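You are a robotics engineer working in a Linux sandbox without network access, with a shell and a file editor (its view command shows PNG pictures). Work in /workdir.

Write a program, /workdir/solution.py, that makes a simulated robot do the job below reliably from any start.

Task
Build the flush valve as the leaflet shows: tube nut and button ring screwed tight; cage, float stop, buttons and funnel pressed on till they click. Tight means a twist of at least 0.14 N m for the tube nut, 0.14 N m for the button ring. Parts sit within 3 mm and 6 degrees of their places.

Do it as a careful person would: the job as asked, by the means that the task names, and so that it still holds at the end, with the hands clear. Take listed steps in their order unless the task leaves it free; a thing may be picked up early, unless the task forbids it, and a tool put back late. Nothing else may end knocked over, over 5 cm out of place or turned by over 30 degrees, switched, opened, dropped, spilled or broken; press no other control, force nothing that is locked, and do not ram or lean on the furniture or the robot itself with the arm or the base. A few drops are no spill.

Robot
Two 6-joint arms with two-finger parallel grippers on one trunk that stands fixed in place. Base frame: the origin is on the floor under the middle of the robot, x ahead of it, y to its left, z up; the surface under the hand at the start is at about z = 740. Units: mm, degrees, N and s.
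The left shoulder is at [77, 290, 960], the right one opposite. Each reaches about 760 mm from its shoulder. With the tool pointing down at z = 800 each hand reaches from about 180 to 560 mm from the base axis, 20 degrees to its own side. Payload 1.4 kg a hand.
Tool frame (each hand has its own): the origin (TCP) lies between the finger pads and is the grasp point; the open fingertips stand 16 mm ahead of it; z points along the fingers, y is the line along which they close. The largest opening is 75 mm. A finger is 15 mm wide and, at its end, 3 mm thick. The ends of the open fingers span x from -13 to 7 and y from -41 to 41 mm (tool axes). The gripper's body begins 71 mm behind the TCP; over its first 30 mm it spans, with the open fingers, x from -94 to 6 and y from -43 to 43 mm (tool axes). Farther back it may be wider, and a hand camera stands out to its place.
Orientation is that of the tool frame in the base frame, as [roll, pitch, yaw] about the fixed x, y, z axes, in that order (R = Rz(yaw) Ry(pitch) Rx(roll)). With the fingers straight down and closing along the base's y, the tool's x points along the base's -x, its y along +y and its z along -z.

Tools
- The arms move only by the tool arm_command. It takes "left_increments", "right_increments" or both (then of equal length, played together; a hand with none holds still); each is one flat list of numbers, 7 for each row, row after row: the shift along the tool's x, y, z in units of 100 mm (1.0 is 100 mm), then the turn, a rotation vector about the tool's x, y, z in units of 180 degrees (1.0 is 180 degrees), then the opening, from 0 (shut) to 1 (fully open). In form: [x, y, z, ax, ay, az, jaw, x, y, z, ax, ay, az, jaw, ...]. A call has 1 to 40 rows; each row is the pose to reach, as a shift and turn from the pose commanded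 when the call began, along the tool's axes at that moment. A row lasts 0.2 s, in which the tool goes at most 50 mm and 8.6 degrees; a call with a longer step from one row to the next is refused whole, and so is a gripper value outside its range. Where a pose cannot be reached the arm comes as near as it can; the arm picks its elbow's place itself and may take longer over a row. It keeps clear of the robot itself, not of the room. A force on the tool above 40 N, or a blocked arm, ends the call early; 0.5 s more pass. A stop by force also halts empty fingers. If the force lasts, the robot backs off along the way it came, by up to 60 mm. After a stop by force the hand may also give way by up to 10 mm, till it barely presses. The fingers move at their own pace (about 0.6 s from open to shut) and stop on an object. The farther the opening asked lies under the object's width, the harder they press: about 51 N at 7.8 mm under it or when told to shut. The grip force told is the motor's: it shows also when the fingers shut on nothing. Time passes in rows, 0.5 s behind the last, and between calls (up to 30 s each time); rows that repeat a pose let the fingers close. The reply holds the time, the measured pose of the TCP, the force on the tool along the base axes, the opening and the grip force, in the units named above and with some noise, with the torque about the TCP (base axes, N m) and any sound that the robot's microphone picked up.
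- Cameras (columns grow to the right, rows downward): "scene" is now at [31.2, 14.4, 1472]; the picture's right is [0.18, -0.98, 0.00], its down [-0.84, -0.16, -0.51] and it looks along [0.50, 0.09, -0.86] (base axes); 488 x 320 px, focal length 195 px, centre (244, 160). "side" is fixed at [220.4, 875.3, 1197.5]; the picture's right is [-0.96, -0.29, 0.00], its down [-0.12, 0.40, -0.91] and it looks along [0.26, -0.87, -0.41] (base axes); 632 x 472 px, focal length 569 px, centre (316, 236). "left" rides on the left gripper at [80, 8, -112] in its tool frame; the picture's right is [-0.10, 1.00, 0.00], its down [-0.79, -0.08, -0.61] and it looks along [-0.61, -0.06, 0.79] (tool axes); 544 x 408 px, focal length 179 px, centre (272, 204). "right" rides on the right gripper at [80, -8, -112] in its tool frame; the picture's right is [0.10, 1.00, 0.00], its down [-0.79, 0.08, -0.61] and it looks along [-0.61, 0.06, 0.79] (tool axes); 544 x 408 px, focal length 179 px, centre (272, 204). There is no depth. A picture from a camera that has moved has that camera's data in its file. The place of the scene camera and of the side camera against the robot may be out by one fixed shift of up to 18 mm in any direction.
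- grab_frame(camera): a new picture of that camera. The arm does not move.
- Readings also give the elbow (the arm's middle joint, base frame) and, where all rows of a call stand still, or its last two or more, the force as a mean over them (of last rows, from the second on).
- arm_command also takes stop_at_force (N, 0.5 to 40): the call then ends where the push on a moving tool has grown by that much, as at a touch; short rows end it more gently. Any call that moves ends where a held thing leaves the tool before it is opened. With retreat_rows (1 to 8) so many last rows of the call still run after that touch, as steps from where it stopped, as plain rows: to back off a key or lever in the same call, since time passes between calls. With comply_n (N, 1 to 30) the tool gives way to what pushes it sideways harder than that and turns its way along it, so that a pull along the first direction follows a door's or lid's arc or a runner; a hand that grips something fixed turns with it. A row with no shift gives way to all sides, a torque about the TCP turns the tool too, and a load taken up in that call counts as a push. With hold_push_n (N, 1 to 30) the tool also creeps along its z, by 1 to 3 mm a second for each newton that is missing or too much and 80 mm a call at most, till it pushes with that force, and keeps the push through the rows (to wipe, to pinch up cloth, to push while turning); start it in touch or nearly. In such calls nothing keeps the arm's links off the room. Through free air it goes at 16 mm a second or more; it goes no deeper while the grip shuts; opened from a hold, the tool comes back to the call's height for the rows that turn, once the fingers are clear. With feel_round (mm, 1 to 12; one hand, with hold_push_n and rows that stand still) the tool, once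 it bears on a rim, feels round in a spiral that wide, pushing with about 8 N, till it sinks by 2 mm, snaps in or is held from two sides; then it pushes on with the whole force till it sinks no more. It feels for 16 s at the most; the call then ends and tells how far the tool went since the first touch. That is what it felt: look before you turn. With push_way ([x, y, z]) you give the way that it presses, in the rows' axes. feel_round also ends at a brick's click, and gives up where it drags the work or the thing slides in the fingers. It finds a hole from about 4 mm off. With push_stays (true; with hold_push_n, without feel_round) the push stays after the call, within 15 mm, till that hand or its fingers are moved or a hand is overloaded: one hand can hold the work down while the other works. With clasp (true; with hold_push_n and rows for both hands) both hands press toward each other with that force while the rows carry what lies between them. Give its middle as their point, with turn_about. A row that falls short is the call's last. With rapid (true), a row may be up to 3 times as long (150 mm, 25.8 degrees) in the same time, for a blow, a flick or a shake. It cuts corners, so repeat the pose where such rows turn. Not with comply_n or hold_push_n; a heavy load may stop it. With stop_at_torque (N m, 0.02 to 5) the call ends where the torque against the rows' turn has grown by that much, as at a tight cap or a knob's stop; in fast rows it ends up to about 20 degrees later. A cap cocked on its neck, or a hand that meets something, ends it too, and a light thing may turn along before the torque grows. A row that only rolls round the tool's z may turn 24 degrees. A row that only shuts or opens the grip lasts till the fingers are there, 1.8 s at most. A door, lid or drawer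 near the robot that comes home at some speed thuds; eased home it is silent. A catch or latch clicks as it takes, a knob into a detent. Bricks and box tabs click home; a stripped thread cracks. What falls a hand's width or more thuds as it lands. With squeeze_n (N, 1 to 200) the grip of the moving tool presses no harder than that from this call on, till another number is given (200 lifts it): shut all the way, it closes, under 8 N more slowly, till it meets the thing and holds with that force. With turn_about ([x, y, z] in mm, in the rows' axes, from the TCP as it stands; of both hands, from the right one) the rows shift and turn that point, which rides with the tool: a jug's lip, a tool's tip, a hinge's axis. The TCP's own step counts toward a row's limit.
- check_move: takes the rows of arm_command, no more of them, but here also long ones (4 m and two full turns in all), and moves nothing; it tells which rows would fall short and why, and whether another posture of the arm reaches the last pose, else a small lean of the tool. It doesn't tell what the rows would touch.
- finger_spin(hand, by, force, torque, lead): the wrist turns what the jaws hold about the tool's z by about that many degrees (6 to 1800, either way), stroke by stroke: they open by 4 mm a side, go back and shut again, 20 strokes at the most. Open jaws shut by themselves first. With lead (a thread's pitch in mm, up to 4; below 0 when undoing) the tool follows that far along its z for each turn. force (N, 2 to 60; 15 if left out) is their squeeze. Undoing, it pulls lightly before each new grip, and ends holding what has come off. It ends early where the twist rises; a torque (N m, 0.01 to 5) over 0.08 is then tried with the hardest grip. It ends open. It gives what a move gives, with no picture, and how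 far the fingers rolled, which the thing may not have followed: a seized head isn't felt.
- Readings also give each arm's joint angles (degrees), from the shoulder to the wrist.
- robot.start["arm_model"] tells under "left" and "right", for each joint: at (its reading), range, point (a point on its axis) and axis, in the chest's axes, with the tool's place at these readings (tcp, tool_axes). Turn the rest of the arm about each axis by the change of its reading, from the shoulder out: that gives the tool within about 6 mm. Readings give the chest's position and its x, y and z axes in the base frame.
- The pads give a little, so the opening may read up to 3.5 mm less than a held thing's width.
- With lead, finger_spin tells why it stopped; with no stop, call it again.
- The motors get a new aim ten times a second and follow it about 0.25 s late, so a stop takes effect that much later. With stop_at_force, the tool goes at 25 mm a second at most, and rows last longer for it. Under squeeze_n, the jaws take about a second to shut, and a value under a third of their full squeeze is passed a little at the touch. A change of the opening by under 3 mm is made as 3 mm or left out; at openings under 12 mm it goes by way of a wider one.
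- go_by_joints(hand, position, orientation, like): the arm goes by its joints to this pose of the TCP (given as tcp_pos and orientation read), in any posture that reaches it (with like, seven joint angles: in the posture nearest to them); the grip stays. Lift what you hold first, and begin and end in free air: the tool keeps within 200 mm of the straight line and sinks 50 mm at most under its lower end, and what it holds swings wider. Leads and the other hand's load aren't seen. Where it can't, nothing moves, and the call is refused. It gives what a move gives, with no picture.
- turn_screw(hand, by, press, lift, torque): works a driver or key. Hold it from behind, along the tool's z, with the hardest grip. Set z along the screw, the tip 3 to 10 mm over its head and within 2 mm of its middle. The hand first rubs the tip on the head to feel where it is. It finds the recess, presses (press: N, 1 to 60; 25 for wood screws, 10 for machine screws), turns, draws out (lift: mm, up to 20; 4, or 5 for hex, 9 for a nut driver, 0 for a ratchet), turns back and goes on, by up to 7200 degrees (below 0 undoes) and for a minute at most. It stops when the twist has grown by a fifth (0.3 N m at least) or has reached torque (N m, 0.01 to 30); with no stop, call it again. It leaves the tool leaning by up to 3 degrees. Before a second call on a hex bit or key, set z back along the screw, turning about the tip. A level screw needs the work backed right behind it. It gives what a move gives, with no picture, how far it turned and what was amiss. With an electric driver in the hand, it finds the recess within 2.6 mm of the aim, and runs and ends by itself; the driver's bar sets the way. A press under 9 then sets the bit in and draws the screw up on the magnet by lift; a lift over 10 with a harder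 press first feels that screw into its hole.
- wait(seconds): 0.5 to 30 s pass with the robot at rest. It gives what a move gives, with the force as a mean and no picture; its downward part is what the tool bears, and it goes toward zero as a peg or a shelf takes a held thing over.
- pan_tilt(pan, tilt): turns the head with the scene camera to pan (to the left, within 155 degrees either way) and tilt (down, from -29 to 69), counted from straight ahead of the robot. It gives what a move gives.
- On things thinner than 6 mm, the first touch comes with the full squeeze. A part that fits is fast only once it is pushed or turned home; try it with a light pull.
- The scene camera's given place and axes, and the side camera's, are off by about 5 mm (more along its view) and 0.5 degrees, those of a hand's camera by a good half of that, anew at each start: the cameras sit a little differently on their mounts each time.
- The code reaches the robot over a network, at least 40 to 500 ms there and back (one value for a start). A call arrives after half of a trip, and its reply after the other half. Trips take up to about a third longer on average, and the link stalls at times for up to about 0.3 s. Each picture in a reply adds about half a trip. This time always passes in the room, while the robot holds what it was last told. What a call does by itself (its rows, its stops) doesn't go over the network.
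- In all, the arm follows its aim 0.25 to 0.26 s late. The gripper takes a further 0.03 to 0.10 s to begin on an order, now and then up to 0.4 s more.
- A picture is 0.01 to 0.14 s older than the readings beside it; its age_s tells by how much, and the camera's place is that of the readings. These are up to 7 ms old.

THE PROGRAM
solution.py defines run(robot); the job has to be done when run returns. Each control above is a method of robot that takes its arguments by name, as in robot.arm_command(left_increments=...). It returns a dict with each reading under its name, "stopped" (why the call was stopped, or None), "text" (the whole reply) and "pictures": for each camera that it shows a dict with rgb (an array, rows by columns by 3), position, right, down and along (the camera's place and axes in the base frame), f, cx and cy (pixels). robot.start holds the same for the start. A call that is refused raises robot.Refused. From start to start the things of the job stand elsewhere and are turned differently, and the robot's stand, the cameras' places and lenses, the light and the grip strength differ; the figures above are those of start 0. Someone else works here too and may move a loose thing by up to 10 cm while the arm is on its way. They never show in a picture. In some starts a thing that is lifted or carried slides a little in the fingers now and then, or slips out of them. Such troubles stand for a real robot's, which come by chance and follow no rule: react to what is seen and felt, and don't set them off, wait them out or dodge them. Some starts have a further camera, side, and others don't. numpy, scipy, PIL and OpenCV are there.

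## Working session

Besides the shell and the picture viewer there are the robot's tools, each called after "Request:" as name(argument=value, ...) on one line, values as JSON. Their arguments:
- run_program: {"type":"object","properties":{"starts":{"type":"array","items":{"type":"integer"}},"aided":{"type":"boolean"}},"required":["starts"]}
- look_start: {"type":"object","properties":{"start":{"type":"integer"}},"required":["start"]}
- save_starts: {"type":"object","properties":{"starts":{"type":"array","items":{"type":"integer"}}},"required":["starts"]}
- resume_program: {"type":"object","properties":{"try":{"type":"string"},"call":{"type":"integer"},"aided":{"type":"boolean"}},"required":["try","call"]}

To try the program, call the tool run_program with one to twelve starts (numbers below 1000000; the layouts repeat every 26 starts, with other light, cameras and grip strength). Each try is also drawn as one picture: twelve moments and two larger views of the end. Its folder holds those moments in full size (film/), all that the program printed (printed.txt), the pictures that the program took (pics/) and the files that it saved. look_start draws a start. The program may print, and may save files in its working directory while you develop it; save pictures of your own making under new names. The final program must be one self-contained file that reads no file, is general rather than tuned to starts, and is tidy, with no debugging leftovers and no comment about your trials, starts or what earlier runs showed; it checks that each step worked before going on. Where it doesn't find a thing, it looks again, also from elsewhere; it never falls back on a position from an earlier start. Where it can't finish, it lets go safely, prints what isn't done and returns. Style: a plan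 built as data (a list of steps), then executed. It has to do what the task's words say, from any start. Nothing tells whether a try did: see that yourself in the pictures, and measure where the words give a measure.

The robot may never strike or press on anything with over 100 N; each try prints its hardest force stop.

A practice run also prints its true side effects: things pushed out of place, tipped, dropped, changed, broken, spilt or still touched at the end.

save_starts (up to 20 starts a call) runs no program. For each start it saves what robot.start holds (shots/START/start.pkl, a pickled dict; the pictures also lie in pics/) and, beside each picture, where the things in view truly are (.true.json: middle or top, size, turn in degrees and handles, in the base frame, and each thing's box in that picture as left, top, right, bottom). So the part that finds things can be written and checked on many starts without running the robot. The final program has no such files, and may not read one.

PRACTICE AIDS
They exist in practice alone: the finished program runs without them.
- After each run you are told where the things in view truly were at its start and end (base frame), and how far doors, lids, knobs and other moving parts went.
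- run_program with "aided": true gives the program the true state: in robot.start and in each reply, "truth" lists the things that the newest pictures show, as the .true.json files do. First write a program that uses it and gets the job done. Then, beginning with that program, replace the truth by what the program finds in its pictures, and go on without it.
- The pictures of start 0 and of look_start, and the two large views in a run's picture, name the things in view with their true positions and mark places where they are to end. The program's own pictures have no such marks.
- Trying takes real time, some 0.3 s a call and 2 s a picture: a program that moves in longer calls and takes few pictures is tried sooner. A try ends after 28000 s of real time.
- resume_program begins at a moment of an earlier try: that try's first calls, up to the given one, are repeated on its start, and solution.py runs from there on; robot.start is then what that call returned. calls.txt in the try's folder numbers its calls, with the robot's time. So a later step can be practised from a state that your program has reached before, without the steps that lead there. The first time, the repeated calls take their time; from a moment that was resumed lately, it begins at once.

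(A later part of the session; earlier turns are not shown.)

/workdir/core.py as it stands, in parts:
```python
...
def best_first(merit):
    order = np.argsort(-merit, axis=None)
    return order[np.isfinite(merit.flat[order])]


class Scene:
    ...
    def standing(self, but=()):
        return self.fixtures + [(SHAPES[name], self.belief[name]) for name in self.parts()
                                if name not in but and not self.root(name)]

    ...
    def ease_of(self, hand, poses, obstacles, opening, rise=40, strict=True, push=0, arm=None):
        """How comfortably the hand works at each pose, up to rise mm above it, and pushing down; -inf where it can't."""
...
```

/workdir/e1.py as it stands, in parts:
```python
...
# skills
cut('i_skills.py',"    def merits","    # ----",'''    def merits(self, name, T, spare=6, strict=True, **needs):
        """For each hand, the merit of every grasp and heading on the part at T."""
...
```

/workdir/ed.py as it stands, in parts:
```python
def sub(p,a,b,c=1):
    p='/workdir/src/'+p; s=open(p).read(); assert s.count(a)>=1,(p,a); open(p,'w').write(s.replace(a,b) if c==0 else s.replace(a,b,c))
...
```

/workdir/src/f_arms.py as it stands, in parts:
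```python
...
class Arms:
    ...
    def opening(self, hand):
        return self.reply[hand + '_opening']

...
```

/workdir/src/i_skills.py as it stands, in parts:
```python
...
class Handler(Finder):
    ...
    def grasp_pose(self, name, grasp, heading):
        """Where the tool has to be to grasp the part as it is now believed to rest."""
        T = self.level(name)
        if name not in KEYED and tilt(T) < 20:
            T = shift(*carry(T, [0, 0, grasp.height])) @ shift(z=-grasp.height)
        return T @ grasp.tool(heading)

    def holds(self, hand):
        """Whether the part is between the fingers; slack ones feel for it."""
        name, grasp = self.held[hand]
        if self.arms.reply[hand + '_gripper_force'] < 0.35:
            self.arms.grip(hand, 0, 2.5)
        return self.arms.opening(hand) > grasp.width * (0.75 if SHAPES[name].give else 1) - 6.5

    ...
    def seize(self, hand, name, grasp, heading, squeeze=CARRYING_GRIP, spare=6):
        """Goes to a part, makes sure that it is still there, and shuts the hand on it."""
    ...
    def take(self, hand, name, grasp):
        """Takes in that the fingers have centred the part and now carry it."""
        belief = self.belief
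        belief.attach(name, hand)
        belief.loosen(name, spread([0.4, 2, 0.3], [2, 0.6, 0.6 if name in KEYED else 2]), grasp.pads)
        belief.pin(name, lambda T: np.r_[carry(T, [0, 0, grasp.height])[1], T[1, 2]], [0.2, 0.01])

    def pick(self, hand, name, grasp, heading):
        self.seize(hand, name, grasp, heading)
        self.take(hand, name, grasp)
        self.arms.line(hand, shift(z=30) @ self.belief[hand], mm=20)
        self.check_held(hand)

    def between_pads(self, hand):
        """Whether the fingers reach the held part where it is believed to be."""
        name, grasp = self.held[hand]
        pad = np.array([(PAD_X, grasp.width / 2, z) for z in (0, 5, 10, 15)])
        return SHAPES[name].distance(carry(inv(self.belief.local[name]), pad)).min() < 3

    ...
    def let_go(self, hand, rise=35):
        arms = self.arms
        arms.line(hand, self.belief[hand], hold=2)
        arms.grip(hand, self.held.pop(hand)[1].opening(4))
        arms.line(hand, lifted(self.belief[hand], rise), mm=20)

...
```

```bash
cd /workdir && cat src/g_scene.py; cat fk.sh; cat exp_full.py
```

```text
# ---------------------------------------------------------------- the scene

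def best_first(merit):
    order = np.argsort(-merit, axis=None)
    return order[np.isfinite(merit.flat[order])]


class Scene:
    """What stands where, and the moves and views that this leaves free."""

    def __init__(self, robot):
        self.robot = robot
        self.belief = Belief([*SHAPES, *MARKS, 'left camera', 'right camera', 'head'])
        self.arms = Arms(robot, self.belief)
        self.fixtures, self.table, self.leaflet, self.site = [], None, None, None
        self.held = {}          # hand: the part that it grips, and the grasp
        self.random = np.random.default_rng(0)
        self.mounts = {hand: inv(self.arms.read_pose(hand)) @ Picture(robot.start['pictures'][hand]).stated
                       for hand in SIDE}
        for hand, mount in self.mounts.items():
            self.belief.put(hand + ' camera', hand, mount, spread([2, 2, 5], 0.3), mount)
        for name in MARKS:
            self.belief.put(name, 'cover', np.eye(4), np.zeros(6))

    def parts(self):
        return [name for name in SHAPES if name in self.belief]

    def root(self, name):
        """The hand that carries a part, or None."""
        while name not in (None, *SIDE):
            name = self.belief.parent[name]
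        return name

    def arm_solids(self, hand, q, opening=None):
        """The solids of an arm and their poses at the readings q; with an opening given, of the empty hand."""
        belief = self.belief
        frames = [belief.base(hand) @ T for T in links(hand, q + belief.bend(hand, q))]
        held = [(SHAPES[name], frames[-1] @ inv(belief[hand]) @ belief[name])
                for name in self.parts() if self.root(name) == hand and opening is None]
        solids = gripper(hand, opening or round(self.arms.opening(hand)))
        return [(solid, frames[-1]) for solid in solids] + held + [(solid, frames[k]) for k, solid in ARM_LINKS]

    def other_arm(self, hand):
        return self.arm_solids(OTHER[hand], self.arms.joints(OTHER[hand]))

    def standing(self, but=()):
        return self.fixtures + [(SHAPES[name], self.belief[name]) for name in self.parts()
                                if name not in but and not self.root(name)]

    def room(self, hand, q, obstacles, opening=None, arm=None):
        """The gap that the arm keeps at each of the readings q; arm is the other arm's solids.

        With an opening given the hand is at work, and its fingertips may come closer than the rest.
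        """
        solids, least = self.arm_solids(hand, q, opening), np.full(len(q), FAR)
        for k, (solid, poses) in enumerate(solids):
            near = obstacles + [(TRUNK, np.eye(4))] * (k < len(solids) - 2)
            gaps = np.minimum(clearance(solid, poses, near), headroom(solid, poses))
            least = np.minimum(least, 3 * gaps + 1.5 if opening and k == 0 else gaps)
            if arm:
                least = np.minimum(least, clearance(solid, poses, arm, ARM_MARGIN))
        return least

    def ease_of(self, hand, poses, obstacles, opening, rise=40, strict=True, push=0, arm=None):
        """How comfortably the hand works at each pose, up to rise mm above it, and pushing down; -inf where it can't."""
        merit, flat = np.full(poses.shape[:-2], -np.inf), poses.reshape(-1, 4, 4)
        k = np.flatnonzero((flat[:, 2, 2] < 0.1) & (abs(flat[:, 2, 1]) < 0.55))
        q, raised = self.belief.reach(hand, flat[k]), self.belief.reach(hand, lifted(flat[k], rise))
        pressed = self.arms.pushing(hand, q, [0, 0, 12], push)
        margin = np.min([joint_margin(q), joint_margin(raised), joint_margin(pressed) + 4], axis=0)
        keep = (margin > (7 if strict else 1)) & (abs(q - raised).max(1) < 60)
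        keep &= np.all([headroom(solid, flat[k]) > 0.5 for solid in gripper(hand, opening)], axis=0)
        k, margin = k[keep], margin[keep]
        gap = self.room(hand, q[keep], obstacles, opening, self.other_arm(hand) if self.busy(OTHER[hand]) else arm)
        for solid, T in self.arm_solids(hand, pressed[keep], opening)[:-2] if push else ():
            gap = np.minimum(gap, clearance(solid, T, [(TRUNK, np.eye(4))], ARM_MARGIN))
        slant = ((180 - tilt(flat[k])) / 40) ** 2 + 4 * abs(flat[k, 2, 1])
        cost = 12 / gap.clip(0.5, 15) + 12 / margin.clip(1, 30) + slant
        merit.flat[k] = np.where(gap > (3 if strict else 0.5), -cost, -np.inf)
        return merit

    def grasp_merits(self, hand, name, T, spare, **needs):
        """Rates every grasp and heading for the part at T."""
        (every, clear), obstacles = grasps(name), self.standing([name])
        merit = np.full(clear.shape, -np.inf)
        for width in {g.width for g in every}:
            rows = [k for k, g in enumerate(every) if g.width == width and clear[k].any()]
            poses = T @ np.array([every[k].tool(HEADINGS) for k in rows])
            usable = clear[rows]
            rated = np.full(usable.shape, -np.inf)
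            rated[usable] = self.ease_of(hand, poses[usable], obstacles, every[rows[0]].opening(spare), **needs)
            merit[rows] = rated
        return merit

    def route(self, hand, goal):
        """Joint stations that lead to the goal in free air, or None; it climbs from both ends till they can be joined."""
        belief, obstacles, arm = self.belief, self.standing(), self.other_arm(hand)
        ends = np.array([self.arms.joints(hand), goal])
        gaps, places, known = self.room(hand, ends, obstacles, arm=arm), belief.tool(hand, ends)[:, :3, 3], {}

        def free(a, b, margin):
            key = a.tobytes() + b.tobytes(), margin
            if key not in known:
                q = np.linspace(a, b, int(abs(b - a).max() / 2.5) + 3)
                away = norm(belief.tool(hand, q)[:, None, :3, 3] - places, axis=2)
                wanted = np.minimum(margin, (gaps - 1.5 + margin / 150 * away).min(1))
                known[key] = (self.room(hand, q, obstacles, arm=arm) >= wanted).all()
            return known[key]

        def climb(q, margin, jitter):
            chain = [q]
            for rise in (30, 50, 60, 70):
                T = belief.tool(hand, chain[-1])
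                steps = np.r_[[belief.reach(hand, shift(z=rise) @ T)], chain[-1] + self.random.normal(0, jitter, (40, 6))]
                steps = steps.clip(JOINT_MIN + 3, JOINT_MAX - 3)
                gain = (belief.tool(hand, steps)[:, 2, 3] - T[2, 3]).clip(None, rise)
                merit = gain + 2 * self.room(hand, steps, obstacles, arm=arm) - norm(steps - chain[-1], axis=1) / 4
                chain += list(islice((q for q in steps[best_first(merit)[:6]] if free(chain[-1], q, margin)), 1))
            return chain

        if gaps[1] < 0:
            return None
        if free(*ends, 18):
            return [goal]
        for margin, jitter in ((18, 4), (18, 8), (18, 14), (14, 20), (12, 8), (12, 14), (10, 25), (10, 25)):
            out, back = (climb(q, margin, jitter) for q in ends)
            for i, j in sorted(np.ndindex(len(out), len(back)), key=sum):
                if free(out[i], back[j], margin):
                    way = out[:i + 1] + back[j::-1]
                    for k in range(len(way) - 2, 0, -1):
                        if free(way[k - 1], way[k + 1], margin):
                            del way[k]
                    return way[1:]
        return None

    def above(self, hand, T):
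        """The lowest pose straight over T at which the hand has room to swing, open and shut, or else the roomiest."""
        poses = shift(z=np.arange(0, 200, 15)) @ T
        q = self.belief.reach(hand, poses)
        gaps = self.room(hand, q, self.standing(), arm=self.other_arm(hand))
        passable = np.logical_and.accumulate((joint_margin(q) > 2) & (gaps > gaps[0] - 1.5))
        if not self.busy(hand):
            gaps = np.minimum(gaps, clearance(MITTEN, poses, self.standing()) + 8)
        return poses[np.where(passable, gaps.clip(None, 14), -np.inf).argmax()]

    def travel(self, hand, T, opening=None):
        """Takes the hand to T through free air, and the other hand out of its way if need be."""
        arms, belief = self.arms, self.belief
        first = self.above(hand, belief[hand])
        if first[2, 3] > belief[hand][2, 3] + 1:
            arms.line(hand, first, mm=25, hold=0)
        if opening:
            arms.grip(hand, opening)
        last = self.above(hand, T)
        way = self.route(hand, belief.reach(hand, last))
        if way is None and not self.busy(OTHER[hand]) and not self.parked(OTHER[hand]) and T is not PARK[hand]:
            self.park(OTHER[hand])
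            way = self.route(hand, belief.reach(hand, last))
        if way is None:
            raise NoWay('no free way for the %s hand' % hand)
        arms.sweep(hand, way)
        if last[2, 3] > T[2, 3] + 1:
            arms.line(hand, T, mm=20)

    def busy(self, hand):
        return hand in self.held

    def parked(self, hand):
        return norm((self.belief[hand] - PARK[hand])[:3, 3]) < 50

    def park(self, hand):
        if not self.parked(hand) and not self.busy(hand):
            self.travel(hand, PARK[hand])

    def make_way(self, hand, poses, opening=None):
        """Parks the other hand if it is near where this one is going to work."""
        solids = self.arm_solids(hand, self.belief.reach(hand, np.array(poses)), opening)
        if min(clearance(solid, T, self.other_arm(hand), ARM_MARGIN).min() for solid, T in solids) < 18:
            self.park(OTHER[hand])

    def views(self, hand, point, merit, distances=(130, 170, 220), but=(), arm=None):
        """The poses from which the hand's camera sees the point, best first; merit rates the directions to the camera."""
        mount = self.belief.local[hand + ' camera']
        rays = np.array([(turn('y', -a) @ turn('x', b))[:3, 2]
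                         for a, b in ((14, -28), (14, 28), (33, -38), (33, 38), (0, -40), (0, 40))])
        spots = mount[:3, 3] + np.multiply.outer(distances, rays).reshape(-1, 3)
        heading, lean = np.mgrid[-180:180:15, -25:81:13].reshape(2, -1)
        poses = (shift(*point) @ down(heading, lean)[:, None] @ shift(*-spots.T)).reshape(-1, 4, 4)
        poses = np.r_[poses, [self.belief[hand]]]
        q = self.belief.reach(hand, poses)
        eyes, seen = carry(poses, mount[:3, 3]), carry(inv(poses @ mount), point)
        score = merit(unit(eyes - point)) - np.log(seen[:, 2].clip(1)) - norm(q - self.arms.joints(hand), axis=1) / 400
        score[-1] += 0.3 if (abs(seen[-1, :2]) / [0.9, 0.6] < seen[-1, 2]).all() else -np.inf
        keep = (joint_margin(q) > 6) & np.isfinite(score) & (abs(q[:, 0]) < 100)
        arm = self.other_arm(hand) if arm is None else arm
        for solid, T in self.standing(but) + arm[1:2]:
            if solid.distance(carry(inv(T), point)) > 0:
                keep[keep] = ~solid.hides(carry(inv(T), eyes[keep]), carry(inv(T), point))
        keep[-1] &= not any(solid.hides(mount[None, :3, 3], carry(inv(poses[-1]), point))[0]
                            for solid, _ in self.arm_solids(hand, q[-1])[:2])
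        order = best_first(np.where(keep, score, -np.inf))
        for first in range(0, len(order), 60):
            batch = order[first:first + 60]
            yield from poses[batch[self.room(hand, q[batch], self.standing(), arm=arm) > 15]][::4]

    def go_and_see(self, hand, point, merit, **options):
        """Takes the hand to the best view of the point that it can get to; tells whether there was one."""
        for T in islice(self.views(hand, point, merit, **options), 3):
            try:
                if norm(log(inv(T) @ self.belief[hand])) > 1e-3:
                    self.travel(hand, T)
                return True
            except NoWay:
                continue
        return False

    def frame(self, camera):
        return Picture(self.robot.grab_frame(camera=camera)['pictures'][camera])

    def shoot(self, hand):
        """A picture taken with the arm at rest; the camera's stated place tells where the arm has crept to."""
        for _ in range(4):
            picture, before = self.frame(hand), self.belief[hand]
            self.belief.read(hand, joints_for(hand, picture.stated @ inv(self.mounts[hand])))
            if norm((self.belief[hand] - before)[:3, 3]) < 0.7:
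                break
        return picture

    def look(self, hand, *doubts):
        """Takes a picture and fits the belief to it; returns how well it bears out each part in view."""
        return self.study(self.shoot(hand), hand, *doubts)

    def study(self, picture, hand, *doubts):
        """For doubts, each a part and a spread, it also tries whether these parts have moved by so much."""
        solids = {name: (SHAPES[name], COLOUR[name]) for name in self.parts()}
        solids.update(MARKS if 'cover' in solids else {})
        own, other = gripper(hand, round(self.arms.opening(hand)))[:2], self.other_arm(hand)
        other = other[:3] + other[-len(ARM_LINKS):]

        @lru_cache(maxsize=1)
        def placed(belief):
            return {name: (SHAPES[name], belief[name]) for name in self.parts()}, [(solid, belief[hand]) for solid in own]

        def screens(belief, name):
            parts, fingers = placed(belief)
            return [v for n, v in parts.items() if n != ('cover' if name in MARKS else name)] + fingers + other

        prior = self.belief
        belief, rating = align(prior, picture, hand + ' camera', solids, screens)
        if len(rating) > 1 and mean_share(rating.values()) < 0.55:
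            loose = prior.copy()
            loose.unsettle(hand)
            other_belief, second = align(loose, picture, hand + ' camera', solids, screens)
            if mean_share(second.values()) > max(mean_share(rating.values()) + 0.12, 0.55):
                prior, belief, rating = loose, other_belief, second
        doubts = [doubt for doubt in doubts if doubt[0] in rating and rating[doubt[0]][1] < 0.7]
        if doubts:
            loose = prior.copy()
            for doubt in doubts:
                loose.loosen(*doubt)
            loose, second = align(loose, picture, hand + ' camera', solids, screens)
            if any(second[name][1] > max(rating[name][1] + 0.12, FAIR) for name, *_ in doubts if name in second):
                belief, rating = loose, second
        self.belief.become(belief)
        return rating

    def calibrate(self, hand, picture):
        """Fits the camera's place on the hand to the outline of the empty fingers."""
        fingers = {hand: (Fingers(self.arms.opening(hand)), 'dark')}
        belief, rating = align(self.belief, picture, hand + ' camera', fingers, lambda *_: [])
        if rating[hand][1] > 0.7:
            self.belief.become(belief)
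        return rating[hand][1] > 0.7


PARK = {hand: shift(200, 450 * side, 1000) @ down(20 * side, 0) for hand, side in SIDE.items()}
#!/bin/bash
# fake runs over layouts
python3 -c "import dv"
printf '%s\n' "$@" | xargs -P2 -I{} sh -c 'python3 tfake.py {} >/dev/null 2>&1'
for s in "$@"; do echo "== $s $(grep -E '< choose_site' /tmp/fk/x_start$s/log.txt | cut -c22-38) $(grep -E '< next_move|> mount|> move|Error|Trouble:|NoWay:|< watch \(\)|STROKE' /tmp/fk/x_start$s/log.txt | sed -E 's/^ *[0-9.]+ //; s/> (mount|move) ([a-z]+ ?[a-z]*).*/|\2/; s/< next_move \((.)[a-z]+,G\(h[0-9.]+ l([-0-9]+)\),[-0-9.]+,(.).*/\1\2\3/; s/N$//; s/np.float64//g; s/< watch.*/NW/' | tr '\n' ' ')"; done
import sys; sys.path.insert(0,'/workdir')
from harness import *
def run(robot):
    S=begin(robot)
    try:
        if S.attempt(S.survey): S.save('survey'); rest(S,0,True)
    except Exception: S.save('fail'); P(traceback.format_exc()); print(traceback.format_exc()[-200:])
```

```bash
cd /workdir && cat src/f_arms.py; cat t49.py; python3 t49.py 2>&1 | tail -40
```

```text
# ---------------------------------------------------------------- moving the arms

COMPLIANCE = np.array([0.8, 0.82, 0.82, 2.9, 6.3, 6.3])      # degrees per N m
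FRICTION = np.array([0.13, 0.4, 0.27, 0.3, 0.17, 0.19])      # degrees by which a joint trails its command
FULL_OPENING = 75.0


class Trouble(Exception):
    """A step went wrong in a way that another attempt may mend."""


class NoWay(Trouble):
    """No free path leads to where a hand should go."""


def ease(path, mm, degrees):
    """Where along a dense list of poses the rows fall (as fractional indices), starting and ending at half pace."""
    step = inv(path[:-1]) @ path[1:]
    angle = deg(np.arccos(((np.trace(step, axis1=1, axis2=2) - 2) / 2).clip(-1, 1)))
    length = np.r_[0, np.maximum(norm(step[:, :3, 3], axis=1) / mm, angle / degrees).cumsum()]
    pace = np.r_[0.5, np.ones(max(int(np.ceil(length[-1] - 1)), 0)), 0.5] if length[-1] > 0.5 else np.ones(1)
    return np.interp(pace.cumsum() / pace.sum() * length[-1], length, np.arange(len(path)))


class Arms:
    """Sends rows, keeps track of the commanded poses and hands the readings to the belief."""

    def __init__(self, robot, belief):
        self.robot, self.belief, self.reply = robot, belief, robot.start
        self.aim = {hand: self.read_pose(hand) for hand in SIDE}
        self.jaw = {hand: min(self.opening(hand), FULL_OPENING) for hand in SIDE}
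        self.sense = {hand: np.zeros(6) for hand in SIDE}      # the way that each joint has last turned
        self.bias = {hand: np.zeros(6) for hand in SIDE}       # command less reading, apart from friction and load
        self.trust = dict.fromkeys(SIDE, 1.0)                  # how much the last move's outcome tells of the bias
        self.loaded = dict.fromkeys(SIDE, False)
        self.astray = set()                                    # hands whose commanded pose is only roughly known
        self.heard = ''
        self.take(robot.start)

    def read_pose(self, hand):
        R = Rotation.from_euler('xyz', self.reply[hand + '_orientation'], degrees=True)
        return pose(R.as_matrix(), self.reply[hand + '_tcp_pos'])

    def joints(self, hand):
        return self.belief.joints[hand]

    def opening(self, hand):
        return self.reply[hand + '_opening']

    def load(self, hand):
        """Force and torque on the tool."""
        force = self.reply.get(hand + '_mean force') or self.reply[hand + '_contact_force']
        return np.r_[force, self.reply[hand + '_ft_torque']]

    def take(self, reply):
        self.reply = reply
        self.heard += ''.join(line for line in reply['text'].splitlines() if line.startswith('heard'))
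        for hand in SIDE:
            self.belief.read(hand, joints_for(hand, self.read_pose(hand)))

    def send(self, hand, joints, hold=1, **options):
        """Commands a list of joint angles, row by row; tells whether the arm was let run to the end."""
        poses = [self.aim[hand]]
        for T in links(hand, np.clip(joints, JOINT_MIN - 3, JOINT_MAX + 0.5))[-1]:
            x = log(inv(poses[-1]) @ T)
            count = int(max(norm(x[:3]) / 48, deg(norm(x[3:])) / 8.3)) + 1
            poses += list(between(poses[-1], T, np.arange(1, count + 1) / count))
        return self.play(hand, poses[1:] + poses[-1:] * hold, **options)

    def play(self, hand, poses, may_stop=False, **options):
        for first in range(0, len(poses), 40):
            rows = [np.r_[log(inv(self.aim[hand]) @ T) / np.repeat([100, np.pi], 3), self.jaw[hand] / FULL_OPENING]
                    for T in poses[first:first + 40]]
            self.take(self.robot.arm_command(**{hand + '_increments': np.ravel(rows).tolist()}, **options))
            self.aim[hand] = poses[first + len(rows) - 1]
            if self.reply['stopped']:
                self.start_afresh(hand)
                if not may_stop:
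                    raise Trouble(self.reply['stopped'])
                return False
            if 'as far as the arm can' in self.reply['text']:
                self.astray.add(hand)
                return False
        return True

    def start_afresh(self, hand):
        """Takes the pose that is read for the one that is commanded."""
        self.aim[hand], self.loaded[hand], self.trust[hand] = self.read_pose(hand), False, 1.0
        self.bias[hand], self.sense[hand] = np.zeros((2, 6))
        self.astray.discard(hand)

    def commanded(self, hand):
        return joints_for(hand, self.aim[hand])

    def lead(self, hand, q):
        """The commands that take the joints through the readings q against their friction."""
        if hand in self.astray and not self.loaded[hand]:
            self.start_afresh(hand)
        sense, now, rows = np.zeros(6), self.joints(hand), []
        if not self.loaded[hand]:
            shown = (self.commanded(hand) - now - FRICTION * self.sense[hand]).clip(-5, 5)
            self.bias[hand] += self.trust[hand] * (shown - self.bias[hand])
        self.trust[hand] = 0.4 + 0.6 * np.tanh(abs(q[-1] - now).max() / 6)
        for goal in q:
            sense, now = sense + (np.sign(goal - now) - sense) * (1 - np.exp(-abs(goal - now) / (0.6 * FRICTION))), goal
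            rows.append(goal + self.bias[hand] + FRICTION * sense)
        self.sense[hand] = sense
        return np.array(rows)

    def sweep(self, hand, stations):
        """Moves by the joints through free air."""
        if hand in self.astray:
            self.start_afresh(hand)
        self.sense[hand] = np.tanh(stations[-1] - ([self.joints(hand)] + stations)[-2])
        stations = [self.commanded(hand), *stations[:-1], stations[-1] + FRICTION * self.sense[hand]]
        rows = [a + (b - a) * at / 40 for a, b in zip(stations, stations[1:])
                for at in ease(links(hand, np.linspace(a, b, 41))[-1], 42, 7.5)]
        self.loaded[hand], self.trust[hand] = False, 1.0
        if not self.send(hand, rows):
            raise NoWay('the %s hand falls short on its way' % hand)

    def pushing(self, hand, q, point, force):
        """The commands with which a point of the tool pushes down with a force, where at q it would just touch."""
        points, axes, T = joint_screws(hand, q)
        return q - force * COMPLIANCE * np.cross(axes, carry(T, point)[..., None, :] - points)[..., 2] / 1000

    def follow(self, hand, path, mm=12.0, degrees=7.0, hold=1, touch=False, **options):
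        """Takes the true tool along a dense list of poses.

        touch tells that the move may end against something, so that the next one begins by taking the load off.
        """
        at, q = ease(path, mm, degrees), self.belief.reach(hand, path)
        rows = self.lead(hand, np.stack([np.interp(at, np.arange(len(path)), column) for column in q.T], 1))
        self.loaded[hand] = touch
        return self.send(hand, rows, hold, **options)

    def line(self, hand, T, **options):
        """Takes the true tool straight to T."""
        return self.follow(hand, between(self.belief[hand], T, np.linspace(0, 1, 9)), **options)

    def bear(self, hand, q, point, forces, hold=2, **options):
        """Pushes down with these forces in turn."""
        self.loaded[hand] = True
        return self.send(hand, self.pushing(hand, q, point, np.reshape(forces, (-1, 1))), hold, **options)

    def grip(self, hand, opening, squeeze=200):
        self.jaw[hand] = float(np.clip(opening, 0, FULL_OPENING))
        if not self.play(hand, [self.aim[hand]], may_stop=True, squeeze_n=squeeze):
            self.play(hand, [self.aim[hand]], may_stop=True)

    def steady_load(self, hand, count):
        """The mean of so many readings of force and torque."""
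        loads = [self.load(hand)]
        for _ in range(count - 1):
            self.take(self.robot.wait(seconds=0.5))
            loads.append(self.load(hand))
        return np.mean(loads, axis=0)
from bench import *
rows=[]
for f in sorted(glob.glob('/workdir/runs/0[23][0289]_start*/log.txt')):
    run=f.split('/')[3]; on=False; look=None; got=None
    if run[:3]=='022': continue
    for l in open(f):
        m=re.search(r'> pick (\w+) seal G\((h10) l(\S+)\)',l)
        if m: on=True; hand=m[1]; lean=m[3]; got=None
        if 'Trouble' in l: on=False
        m=re.search(r'  look . #(\d+)',l)
        if m and on:
            if got:
                d=load(run,int(m[1])); on=False; t=d['truth'].get('seal'); d0=load(run,look)
                if t:
                    T=d['after'][hand]; t0=d0['truth']['seal']; L=inv(d0['after'][hand])@d0['after']['seal']; hub=carry(inv(d0['after']['seal'])@d0['after'][hand],[PAD_X,0,16])
                    rows.append(((bearing(T[:2,1])-t['yaw'])%180,got,run,lean,t['tilt'],t['size'],hub.round(1)))
            look=int(m[1])
        m=re.search(r"arm (\w) rows 1 .*squeeze_n.* jaw (\S+) (\S+)",l)
        if on and m and float(m[2])<20: got=m[2],m[3]
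for r in sorted(rows,key=lambda r:r[0]): print('%4.0f'%r[0],*r[1:])
   0 ('16.0', '1.0') 032_start75 45 1 [47.0, 47.0, 14.0] [2.2 2.2 8. ]
   0 ('17.1', '0.7') 029_start58 -15 0 [47.0, 47.0, 14.0] [-0.2  1.7  6.2]
  23 ('18.1', '14.0') 032_start90 -15 0 [47.0, 47.0, 14.0] [-1.1  0.2  7.1]
  26 ('18.3', '14.6') 030_start65 -15 0 [47.0, 47.0, 14.0] [ 0.6 -0.   5.7]
  29 ('18.2', '11.2') 032_start75 -15 0 [47.0, 47.0, 14.0] [1.4 0.7 7. ]
  43 ('16.6', '55.7') 029_start54 -15 0 [47.0, 47.0, 14.0] [1.  2.  8.1]
  59 ('18.0', '13.3') 030_start62 -15 0 [47.0, 47.0, 14.0] [-1.4  2.2  6.8]
  59 ('18.0', '13.9') 030_start65 -20 0 [47.0, 47.0, 14.0] [-0.5 -0.7  6. ]
  66 ('18.0', '20.9') 030_start68 0 1 [47.0, 47.0, 14.0] [-1.1 -0.1  4.5]
  68 ('17.8', '11.9') 029_start57 -30 0 [47.0, 47.0, 14.0] [-0.5  2.2  8.1]
  74 ('17.2', '7.0') 032_start72 -20 0 [47.0, 47.0, 14.0] [ 0.5 -1.1  7.5]
  78 ('17.0', '0.9') 029_start61 -15 0 [47.0, 47.0, 14.0] [-2.1  0.5  6.8]
  88 ('16.2', '1.5') 032_start73 -15 1 [47.0, 47.0, 14.0] [-1.4  0.5  5.4]
  92 ('16.6', '1.4') 029_start61 45 1 [47.0, 47.0, 14.0] [ 3.1 -0.9  8.8]
  92 ('16.0', '1.1') 032_start70 30 1 [47.0, 47.0, 14.0] [ 3.4 -0.3  9.6]
 110 ('17.9', '7.1') 029_start52 0 0 [47.0, 47.0, 14.0] [ 0.5 -0.2  5.5]
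 111 ('17.8', '12.0') 030_start69 30 0 [47.0, 47.0, 14.0] [-2.1 -1.1  9.7]
 119 ('17.9', '14.9') 032_start73 30 0 [47.0, 47.0, 14.0] [-0.2 -1.9  9.2]
 122 ('18.0', '11.0') 032_start90 0 0 [47.0, 47.0, 14.0] [-0.1 -1.   5. ]
 126 ('17.9', '11.0') 029_start55 -15 0 [47.0, 47.0, 14.0] [1.  0.4 7. ]
 128 ('17.4', '14.8') 030_start67 0 0 [47.0, 47.0, 14.0] [-1.  -0.6  4.6]
 142 ('17.6', '14.4') 030_start68 -15 0 [47.0, 47.0, 14.0] [-0.2 -0.8  7.5]
 144 ('17.8', '13.4') 032_start56 0 0 [47.0, 47.0, 14.0] [-0.7 -0.7  6. ]
 145 ('17.8', '10.8') 030_start69 -30 0 [47.0, 47.0, 14.0] [-0.4 -2.2  7.5]
 149 ('17.9', '15.6') 032_start89 -15 0 [47.0, 47.0, 14.0] [-0.8  1.8  5.8]
 149 ('18.0', '15.8') 030_start63 -15 0 [47.0, 47.0, 14.0] [-0.   0.8  6.4]
 170 ('17.0', '0.8') 029_start52 -30 0 [47.0, 47.0, 14.0] [ 0.5 -0.9  7.3]
 173 ('16.5', '0.9') 032_start56 -15 0 [47.0, 47.0, 14.0] [ 0.5 -0.2  6.1]
 179 ('16.3', '0.4') 029_start53 -15 0 [47.0, 47.0, 14.0] [-0.6  0.4  7. ]
```

```bash
cd /workdir && cat src/c_parts.py; cat harness.py
```

```text
# ---------------------------------------------------------------- the parts

SOCKET_X, ROD_X, BLUE_X, GREEN_X = 64.0, -50.0, -9.8, 12.1


def peg(radius, low, high, bevel, x=0.0):
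    return Lathe([(0, low), (radius, low), (radius, high - bevel), (radius - bevel, high), (0, high)], x)


def knob(radius, height, bore):
    return Lathe([(0, 10), (bore, 10), (bore, 0.8), (bore + 0.8, 0), (radius, 0), (radius, height - 1.5),
                  (radius - 1.5, height), (0, height)])


STEMS = {'blue stem': peg(3.45, 21.8, 30.8, 0.7, BLUE_X), 'green stem': peg(2.45, 21.8, 30.8, 0.7, GREEN_X)}
SHAPES = {
    'foot': Solid(sleeve(36, 0, 0, 16), Lathe([(29.4, 16), (33, 16), (33, 24), (30.6, 24), (29.4, 22.8)]),
                  peg(5, 16, 72, 1.1), peg(8, 15.5, 50, 0.3, ROD_X), peg(4, 50, 100, 1, ROD_X),
                  Lathe([(13.2, 15.8), (16.5, 15.8), (16.5, 34), (14.1, 34), (13.2, 33)], SOCKET_X),
                  box((-65.7, -32), (-14.6, 14.6), (0.3, 15.3)), box((30, 82.9), (-18.7, 18.7), (0.3, 15.6))),
    'tube': Solid(sleeve(13, 9.2, 0, 134)),
    'nut': Solid(Lathe([(16.8, 0), (20.9, 0), (20.9, 15), (13.3, 15), (13.3, 10), (16.8, 10)])),
    'seal': Solid(Lathe([(5.3, 0), (23.9, 0), (23.9, 3.8), (9.5, 3.8), (9.5, 13.8), (5.3, 13.8)]), give=0.04),
    'piston': Solid(Lathe([(5.4, 0), (22, 0), (22, 3.9), (11, 3.9), (11, 66.5), (9.5, 68), (0, 68), (0, 60), (5.4, 60)])),
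    'ring float': Solid(sleeve(21.9, 11.6, 0, 30)),
    'cage': Solid(sleeve(28.9, 26.5, 0, 9.7), sleeve(28.9, 26.5, 29.7, 99.8)),
    'side float': Solid(sleeve(14.8, 4.4, 0, 28)),
    'float stop': Solid(knob(7.9, 17.1, 4.2)),
    'cover': Solid(Lathe([(0, 0), (24.3, 0), (25.2, 1), (25.2, 7.8), (28.9, 7.8), (28.9, 13.7), (21.9, 13.7), (21.9, 21.8),
                          (0, 21.8)]),
                   sleeve(18, 14.4, 7.9, 13.7, SOCKET_X), box((27, 48), (-7, 7), (8, 13.6)), *STEMS.values()),
    'button ring': Solid(sleeve(27.9, 22.6, 0, 15)),
    'large button': Solid(knob(10.4, 19, 3.7)),
    'small button': Solid(knob(7.4, 19, 2.7)),
    'funnel': Solid(Lathe([(13.3, 0), (16.4, 0), (16.4, 14.8), (20.9, 26), (17.7, 26), (13.3, 14.8)])),
}
COLOUR = {'foot': 'grey', 'tube': 'white', 'nut': 'black', 'seal': 'red', 'piston': 'blue', 'ring float': 'yellow',
          'cage': 'white', 'side float': 'green', 'float stop': 'orange', 'cover': 'grey', 'button ring': 'chrome',
          'large button': 'chrome', 'small button': 'chrome', 'funnel': 'blue'}
MARKS = {name: (Solid(stem), name.split()[0]) for name, stem in STEMS.items()}     # the cover's stems stand out by colour
KEYED = ('foot', 'cover')         # all other parts are round
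KNOBS = ('float stop', 'large button', 'small button')
REVERSIBLE = ('tube', 'ring float', 'side float', 'button ring', *KNOBS)      # in outline, both ends look the same

# Where a part is gripped: height on its axis, width there, how far along the fingers the pads meet it,
# and False if that grip serves only to move it over the table.
GRIPS = {'foot': [(50, 10, 4)], 'tube': [(108, 26, 7)], 'nut': [(9.5, 41.8, 9)], 'seal': [(10, 19, 11.5)],
         'piston': [(50, 22, 7)], 'ring float': [(19, 43.8, 7)], 'cage': [(82, 57.8, 4), (45, 57.8, 10, False)],
         'side float': [(17, 29.6, 7)], 'float stop': [(10, 15.8, 10), (9, 15.8, 13)],
         'cover': [(18.5, 43.8, 12.5), (10.5, 57.8, 9, False)], 'button ring': [(9.5, 55.8, 10)],
         'large button': [(13, 20.8, 11.5)], 'small button': [(12.5, 14.8, 13)], 'funnel': [(25, 41.8, 7)]}
UPSIDE_DOWN_GRIPS = {'nut': (5.5, 41.8, 9), 'seal': (1.9, 47.8, 9), 'piston': (2, 44, 7), 'float stop': (7, 15.8, 10),
                     'large button': (7, 20.8, 10), 'small button': (7, 14.8, 10), 'funnel': (7, 32.8, 9)}
LEANS, HEADINGS = np.arange(-180, 180, 5.0), np.arange(-180, 180, 15.0)
PAD_X = 1.5


@dataclass(frozen=True)
class Grasp:
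    lean: float
    height: float
    width: float
    depth: float
    mounts: bool = True
    x: float = 0.0

    def tool(self, heading):
        """The tool's pose in the part's frame; leaning fingers sit higher, so that their corners reach no lower."""
        tips = np.array([(x - PAD_X, z - self.depth) for x, z, _ in FINGER[0][:3]])
        upward = (abs(self.lean) < 55) - 1.0 * (abs(self.lean) > 125)
        dip = (upward * tips @ [np.sin(rad(self.lean)), np.cos(rad(self.lean))]).max() - tips[0, 1]
        raised = self.height + upward * max(dip, 0)
        return shift(self.x, 0, raised) @ down(heading, self.lean) @ shift(-PAD_X, 0, -self.depth)

    @property
    def pads(self):
        """Where in the tool's frame the pads meet the part."""
        return shift(PAD_X, 0, self.depth)

    def opening(self, spare):
        return min(round(self.width + 2 * spare), 75)


@lru_cache(maxsize=None)
def grasps(name):
    """The grasps of a part, and for each of them and each heading whether the open hand is clear of the part."""
    every, clear = [], []
    for grip in GRIPS[name]:
        here = [Grasp(lean, *grip) for lean in LEANS]
        poses = np.array([g.tool(HEADINGS if name in KEYED else HEADINGS[:1]) for g in here])
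        tips, *rest = (clearance(solid, poses.reshape(-1, 4, 4), [(SHAPES[name], np.eye(4))]).reshape(len(here), -1)
                       for solid in gripper('left', here[0].opening(4)))
        every += here
        clear += list(np.broadcast_to((tips > 0.3) & (np.min(rest, axis=0) > 3), (len(here), len(HEADINGS))))
    return every, np.array(clear)


def on_table(solid, R):
    """The pose in which a solid, turned so, touches the table with its middle over the origin."""
    return shift(*-carry(R, solid.middle)[:2], TABLE - carry(R, solid.extremes)[:, 2].min()) @ R


@lru_cache(maxsize=None)
def rests(name):
    """The poses in which a part can rest on the table; upright comes first."""
    solid, found = SHAPES[name], [np.eye(4)]
    if name not in KEYED:
        r, z = np.vstack([piece.profile for piece in solid.pieces]).T
        hull = ConvexHull(np.c_[np.r_[r, -r], np.r_[z, z]])
        for (a, b), (nr, nz, _) in zip(hull.points[hull.simplices], hull.equations):
            if nr > -0.01 and nz > -0.99 and norm(b - a) > 11:
                found.append(turn('y', 180 - deg(np.arctan2(nr, nz))))
    return [on_table(solid, R) for R in found]


def lying(T):
    return 20 < tilt(T) < 160
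"""dev harness: logging, overlays, checkpoints"""
from dv import *
import traceback,functools,tab
KNOWN=tuple([h+'_'+k+':' for h in SIDE for k in 'tcp_pos,orientation,contact_force,mean force,ft_torque,opening,gripper_force,joint angles,elbow'.split(',')]+['time_s','chest ','head pan','stops so far'])
INJECT={}; VICTIMS=set()
class Logged:
    def __init__(s,robot,n=0): s.r=robot; s.n=n; s.start=robot.start; s.Refused=robot.Refused; s.t=0; s.truth={}; s.last=robot.start
    def __getattr__(s,k):
        if k.startswith('__') or k=='r': raise AttributeError(k)
        f=getattr(s.r,k)
        def g(**a):
            hit=False
            if k=='arm_command' and INJECT.get('hand') and len(a.get(INJECT['hand']+'_increments',[]))>=7*INJECT['rows']:
                key=INJECT.pop('hand')+'_increments'; R=np.reshape(a[key],(-1,7)); R=R[:max(3,int(round(INJECT['at']*len(R))))]; R[-2:,6]=min(1,(INJECT['width']+14)/75); a[key]=R.ravel().tolist(); hit=True
            s.n+=1; r=f(**a)
            if hit: r=dict(r); r['stopped']='INJECTED: the held thing left the tool'
            pass; s.t=r.get('time_s',s.t); s.last=r
            if r.get('truth'): s.truth={NAME.get(t['name'],t['name']):t for t in r['truth']}
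            extra=[l for l in r['text'].split('\n') if l.strip() and not l.startswith(KNOWN) and 'joints allow' not in l and l!=r['stopped']]
            if k!='grab_frame':
                h='left' if 'left_increments' in a or a.get('hand')=='left' else 'right'
                o={x:y for x,y in a.items() if 'incr' not in x}
                P('    #%d %s %s rows %d'%(s.n,k[:3],h[0],len(a.get(h+'_increments',[]))//7),o or '',ns(r.get(h+'_tcp_pos'),1),'F',ns(r.get(h+'_mean force') or r.get(h+'_contact_force'),0),'M',ns(r.get(h+'_ft_torque'),2),'jaw',r.get(h+'_opening'),ns([r.get(h+'_gripper_force')],1),r['stopped'] or '',' | '.join(extra)[:250])
            return r
        return g
LOG=[None,None]
def ns(v,d): return ' '.join('%.*f'%(d,x) for x in v)
def P(*a):
    if LOG[0] is None: LOG[0]=open('log.txt','w')
    print('%6.1f'%(LOG[1].t if LOG[1] else 0),*a,file=LOG[0],flush=True)
def short(v):
    if isinstance(v,np.ndarray) and v.shape==(4,4): return 'T(%.0f,%.0f,%.0f;yaw %.0f tilt %.0f)'%(*v[:3,3],bearing(v[:2,0]),tilt(v))
    if isinstance(v,np.ndarray) and v.ndim==1 and len(v)>3: return '[%.0f..%.0f]'%(v[0],v[-1])
    if isinstance(v,Fit): return v.part
    if isinstance(v,Grasp): return 'G(h%g l%g)'%(v.height,v.lean)
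    if isinstance(v,(tuple,list)): return '('+','.join(short(x) for x in v)[:150]+')'
    if callable(v) or isinstance(v,dict): return '.'
    if isinstance(v,float): return '%.2f'%v
    return str(v)
def traced(cls,names):
    for n in names:
        if not hasattr(cls,n): continue
        def mk(n,f):
            @functools.wraps(f)
            def g(self,*a,**k):
                t=time.process_time(); P('>',n,*map(short,a)); r=f(self,*a,**k)
                if r is not None or time.process_time()-t>3: P('<',n,short(r),'cpu %.1f'%(time.process_time()-t))
                return r
            return g
        setattr(cls,n,mk(n,getattr(cls,n)))
TOP=[c for c in vars(core).values() if isinstance(c,type) and issubclass(c,Scene)][-1]
RNG=np.random.default_rng(abs(hash(os.getcwd()))%999)
class Dev(TOP):
    focus=None
    def study(self,picture,hand,*doubts):
        t=time.process_time(); before=self.belief.copy(); R=super().study(picture,hand,*doubts); B=self.belief; n=self.robot.n
        os.makedirs('ov',exist_ok=True)
        P('  look',hand[0],'#%d'%n,' '.join('%s%s:%d'%(k[:2],k[-2:],100*q) for k,(e,q) in R.items()),'cpu %.1f'%(time.process_time()-t))
        f=doubts[0][0] if doubts else None
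        f=self.focus.part if self.focus and (f=='foot' or f is None) else f
        if f in B:
            extra=''
            if self.focus and self.focus.part==f and norm(self.offset(self.focus)[:2,3])<15:
                O=self.offset(self.focus); extra='seat off %s tilt %s'%(O[:3,3].round(2),deg(O[:2,2]).round(1))
            if B.parent[f] in SIDE: extra+=' in hand %s'%B.local[f][:3,3].round(1)
            P('      ',f,short(B[f]),'moved',(B[f]-before[f])[:3,3].round(1) if f in before else '',extra,'| foot',short(B['foot']) if 'foot' in B else '')
        pickle.dump(dict(shot=dict(f=picture.focal,cx=picture.centre[0]+.5,cy=picture.centre[1]+.5,rgb=picture.rgb.astype(np.uint8),right=picture.stated[:3,0],down=picture.stated[:3,1],along=picture.stated[:3,2],position=picture.stated[:3,3]),
            hand=hand,focus=f,before=small(before),after=small(B,0),doubts=doubts,openings={h:self.arms.opening(h) for h in SIDE},truth=self.robot.truth,rating={k:q for k,(e,q) in R.items()}),open('ov/%04d.pkl'%n,'wb'))
        return R
    def route(self,hand,goal):
        t=time.process_time(); r=super().route(hand,goal)
        if r is None: P('NOROUTE',hand,'start',why(self,hand,self.arms.joints(hand)),'goal',goal.round(),why(self,hand,goal))
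        elif time.process_time()-t>2: P('slow route %.1f'%(time.process_time()-t),len(r))
        return r
    def carry_to(self,hand,T):
        name,g=self.held[hand]
        if name in VICTIMS:
            VICTIMS.discard(name); INJECT.update(hand=hand,rows=6,at=RNG.uniform(.15,.95),width=g.width); builtins.print('%.0f drop'%self.robot.t,name,'%.2f'%INJECT['at'])
        super().carry_to(hand,T); INJECT.pop('hand',None)
    def search(self,*a):
        u=self.unsure(); super().search(*a)
        for n in u:
            t=self.robot.truth.get(n)
            P('FOUND',n,short(self.belief[n]) if n in self.belief else None,'trust %.1f'%self.trust[n],'TRUE',t and (t['centre'],t.get('tilt')))
    def save(self,tag):
        d={k:v for k,v in vars(self).items() if k not in('robot','arms')}; a={k:v for k,v in vars(self.arms).items() if k!='robot'}; a['reply']={k:v for k,v in a['reply'].items() if k!='pictures'}
        pickle.dump((d,a,self.robot.n),open('ck_%s.pkl'%tag.replace(' ','_'),'wb')); P('== checkpoint',tag,'call',self.robot.n)
def small(B,cov=1):
    B=B.copy(); B.cov=B.cov if cov else None; return B
traced(Dev,'tumble look_on_base relocate hover mount twist hollowness check_ends free_hands attempt prepare lose lower put_aside fetch next_move pick put_down move travel watch bring_on press leave screw stroke choose_site close_on park survey search seize hold_foot regrip clear_away recover'.split())
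def begin(robot,ck=None):
    if ck:
        d,a,n=pickle.load(open(ck,'rb')); R=Logged(robot,n); LOG[1]=R; S=Dev.__new__(Dev); vars(S).update(d); S.robot=R; S.arms=Arms.__new__(Arms); vars(S.arms).update(a); S.arms.robot=R; return S
    R=Logged(robot); LOG[1]=R; return Dev(R)
def number(): return int(os.getcwd().split('start')[-1])
def quick_start(S,start):
    B=S.belief
    for n,t in tab.truth(start).items():
        if n in NAME: B.put(NAME[n],None,truepose(t),spread([1,1,.1],[.1,.1,1]) if t['tilt']<45 else spread([1,1,.5],[2,2,2]))
    for h in SIDE: P('cal',S.calibrate(h,Picture(S.robot.start['pictures'][h])))
    for h in SIDE: S.travel(h,PARK[h])
    S.robot.pan_tilt(pan=0,tilt=58)
    S.table,S.leaflet,sc=find_furniture(S.frame('scene')); S.furnish()
    for n in SHAPES: S.trust[n]=SURE+.9
    for h in SIDE:
        s=SIDE[h]
        for x,y,z,hd,ln in [(300,280,940,-10,0),(400,60,940,-10,25)]:
            S.travel(h,shift(x,y*s,z)@down(hd*s,ln)); pic=S.shoot(h); P('cal',S.calibrate(h,pic),B.local[h+' camera'][:3,3]); S.study(pic,h)
        S.park(h)
def why(S,hand,q):
    """gap per solid/obstacle"""
    q=np.atleast_2d(q); names=['tips','body','cam']+[n for n in S.parts() if S.root(n)==hand]+['upper','fore','wrist']
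    obs=list(zip(['wall','leaflet']+[n for n in S.parts() if not S.root(n)],S.standing()))+[('trunk',(TRUNK,np.eye(4)))]+[('other%d'%k,o) for k,o in enumerate(S.other_arm(hand))]
    out=[]
    for n,(s,T) in zip(names,S.arm_solids(hand,q)):
        for m,o in obs:
            if m=='trunk' and n in('upper','fore','wrist'): continue
            g=clearance(s,T,[o]).min()
            if g<19: out.append('%s-%s %.0f'%(n,m,g))
        if headroom(s,T).min()<19: out.append('%s-table %.0f'%(n,headroom(s,T).min()))
    return out
def report(S,start):
    B=S.belief; tr={NAME[n]:t for n,t in tab.truth(start).items() if n in NAME}
    A=np.array([carry(B[n],SHAPES[n].middle)[:2] for n in S.parts()]); Q=np.array([tr[n]['centre'][:2] for n in S.parts()])
    M=cv2.estimateAffinePartial2D(A,Q,method=cv2.LMEDS)[0]; E=norm(A@M[:,:2].T+M[:,2]-Q,axis=1); out=[]
    for n,e in zip(S.parts(),E):
        k=0 if n in KEYED else 2; a=truepose(tr[n])[:3,k]@B[n][:3,k]; a=deg(np.arccos(np.clip(abs(a) if n in REVERSIBLE and n not in KNOBS else a,-1,1)))
        if e>5 or a>12: out.append((n,int(e),int(a)))
    lf=tab.truth(start).get('leaflet'); L=M[:,:2]@carry(S.leaflet,LEAFLET.middle)[:2]+M[:,2]
    return 'WRONG %s missing %s yaw %.1f err %.1f leaflet %s'%(out,[n for n in SHAPES if n not in B],bearing(M[:,0]),E.mean(),(L-lf['centre'][:2]).round() if lf else '')
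import builtins
class Abort(Exception): pass
LIMIT={'troubles':8,'time':3200}; COUNT=[0]
def _print(*a):
    P('PRINT',*a); builtins.print('%.0f'%LOG[1].t,*a); COUNT[0]+=a[0]=='Trouble:'
    if a[0]=='Trouble:' and (COUNT[0]>LIMIT['troubles'] or LOG[1].t>LIMIT['time']): raise Abort()
core.print=_print
_disc=Dev.discover
def disc(self,*a):
    _disc(self,*a); P('  unsure',' '.join('%s:%.1f%s'%(n,self.trust[n],'' if n in self.belief else 'X') for n in self.unsure() if n in a[2]))
Dev.discover=disc
_chart=Dev.chart
def chart(self,tour,overview):
    pickle.dump((tour,overview,self.table,self.leaflet,dict(self.belief.joints),self.mounts),open('tour.pkl','wb')); _chart(self,tour,overview)
    P('RESULT',report(self,number()%26))
Dev.chart=chart
_ff=core.find_furniture
def ff(p): r=_ff(p); P('furniture',short(r)); return r
core.find_furniture=ff
def rest(S,first=0,prepare=False,last=13):
    undone,fit=list(PLAN[first:last]),None
    if not prepare or S.attempt(S.prepare):
        if prepare: S.save('foot')
        for fit in PLAN[first:last]:
            S.focus=fit; ok=S.attempt(S.mount,fit); S.save(fit.part)
            if ok: undone.remove(fit)
            elif S.belief.parent.get(fit.part)!=fit.base: break
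    S.withdraw(fit); core.print('UNDONE',[f.part for f in undone],'calls',S.robot.n,'cpu %.0f'%time.process_time())
```

```bash
cd /workdir && cat ed.py && python3 - <<'E'
from ed import *
sub('i_skills.py','''    def pick(self, hand, name, grasp, heading):
        self.seize(hand, name, grasp, heading)
        self.take(hand, name, grasp)
''','''    def pick(self, hand, name, grasp, heading):
        """Lifts a part; a soft one that gives way under the fingers is first gripped anew from another side."""
        self.seize(hand, name, grasp, heading)
        if SHAPES[name].give and grasp.mounts and self.arms.squeeze(hand) < 4:
            headings = heading + np.array([-45, -35, 35, 45])
            merit = self.ease_of(hand, self.grasp_pose(name, grasp, headings), self.standing([name]), grasp.opening(6))
            for k in best_first(merit)[:1]:
                self.let_go(hand, 15)
                self.seize(hand, name, grasp, headings[k])
        self.take(hand, name, grasp)
''')
sub('i_skills.py',"self.arms.reply[hand + '_gripper_force'] < 0.35","self.arms.squeeze(hand) < 0.35")
sub('f_arms.py','''    def load(self, hand):''','''    def squeeze(self, hand):
        return self.reply[hand + '_gripper_force']

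    def load(self, hand):''')
E
python3 -c "import dv"; cat fake.py; cat tfake.py
```

```text
def sub(p,a,b,c=1):
    p='/workdir/src/'+p; s=open(p).read(); assert s.count(a)>=1,(p,a); open(p,'w').write(s.replace(a,b) if c==0 else s.replace(a,b,c))
def cut(p,a,b,new):
    p='/workdir/src/'+p; s=open(p).read(); i=s.index(a); j=s.index(b,i) if b else len(s); open(p,'w').write(s[:i]+new+s[j:])
"""kinematic stand-in for the robot, to catch exceptions before a run"""
from dv import *
FT=np.array([.09,.35,.2,.2,.12,.12])
class Fake:
    class Refused(Exception): pass
    def __init__(s,start):
        s.start=pickle.load(open(f'/workdir/shots/{start}/start.pkl','rb')); s.r=dict(s.start); s.T={h:readpose(s.r,h) for h in SIDE}; s.t=0; s.q={h:joints_for(h,s.T[h]) for h in SIDE}; s.R=dict(s.T)
    def arm_command(s,**k):
        for h in SIDE:
            if h+'_increments' in k:
                R=np.reshape(k[h+'_increments'],(-1,7)); assert len(R)<=40; Ts=[np.eye(4)]+[exp(r[:6]*np.repeat([100,np.pi],3)) for r in R]
                for a,b in zip(Ts,Ts[1:]): x=log(inv(a)@b); assert norm(x[:3])<=50 and deg(norm(x[3:]))<=8.6,x
                for qc in joints_for(h,s.T[h]@np.array(Ts[1:])): s.q[h]=np.clip(s.q[h],qc-FT,qc+FT)
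                s.R[h]=links(h,s.q[h])[-1]
                s.T[h]=s.T[h]@Ts[-1]; s.t+=.2*len(R)+.6
                s.r={**s.r,h+'_tcp_pos':list(s.R[h][:3,3]),h+'_orientation':list(Rotation.from_matrix(s.R[h][:3,:3]).as_euler('xyz',degrees=True)),h+'_opening':R[-1,6]*75,h+'_gripper_force':9*(R[-1,6]<.01 or abs(R[-1,6]*75-16.2)<.05),'stopped':None,'time_s':s.t}
        return s.r
    def grab_frame(s,camera):
        p=dict(s.start['pictures'][camera]); p['rgb']=p['rgb']*0+128
        C=s.R[camera]@inv(readpose(s.start,camera))@Picture(p).stated; p.update(position=C[:3,3],right=C[:3,0],down=C[:3,1],along=C[:3,2]); return {**s.r,'pictures':{camera:p}}
import sys,os
os.makedirs('/tmp/fk/x_start'+sys.argv[1],exist_ok=True); os.chdir('/tmp/fk/x_start'+sys.argv[1]); sys.path.insert(0,'/workdir')
from harness import *
from fake import Fake
import harness,exp_all as solution
st=int(sys.argv[1])
class F(Fake):
    def pan_tilt(s,**k): return s.r
    def wait(s,**k): return s.r
    def grab_frame(s,camera):
        if camera=='scene':
            if not glob.glob('/workdir/runs/00[89]_start%d/shots.pkl'%st): return {**s.r,'pictures':s.start['pictures']}
            return {**s.r,'pictures':{'scene':[x for x in pickle.load(open(glob.glob('/workdir/runs/00[89]_start%d/shots.pkl'%st)[0],'rb')) if x['cam']=='scene'][0]}}
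        return super().grab_frame(camera)
    def arm_command(s,**k):
        r=super().arm_command(**k)
        for h in SIDE:
            if h+'_increments' in k and r[h+'_opening']<.1: r[h+'_opening']=W[0]
        return r
W=[0]
old=Dev.close_on
def co(self,hand,name,grasp,*a): W[0]=grasp.width-1; return old(self,hand,name,grasp,*a)
Dev.close_on=co
def study(self,*a): return {n:(None,.9) for n in self.parts()}
Dev.study=study
Dev.sees=lambda *a: True
Dev.press=lambda s,h,f: s.fast.add(f.part)
Dev.look=lambda *a: {}
def scr(self,fit): P("STROKE",*[short(v) if k<2 else (v[0],v[-1]) for k,v in enumerate(self.stroke(fit))]); self.belief.local[fit.part][2,3]=fit.seat[1]; self.fast.add(fit.part)
if len(sys.argv)<3: Dev.screw=scr
solution.N=13; solution.run(F(st))
```

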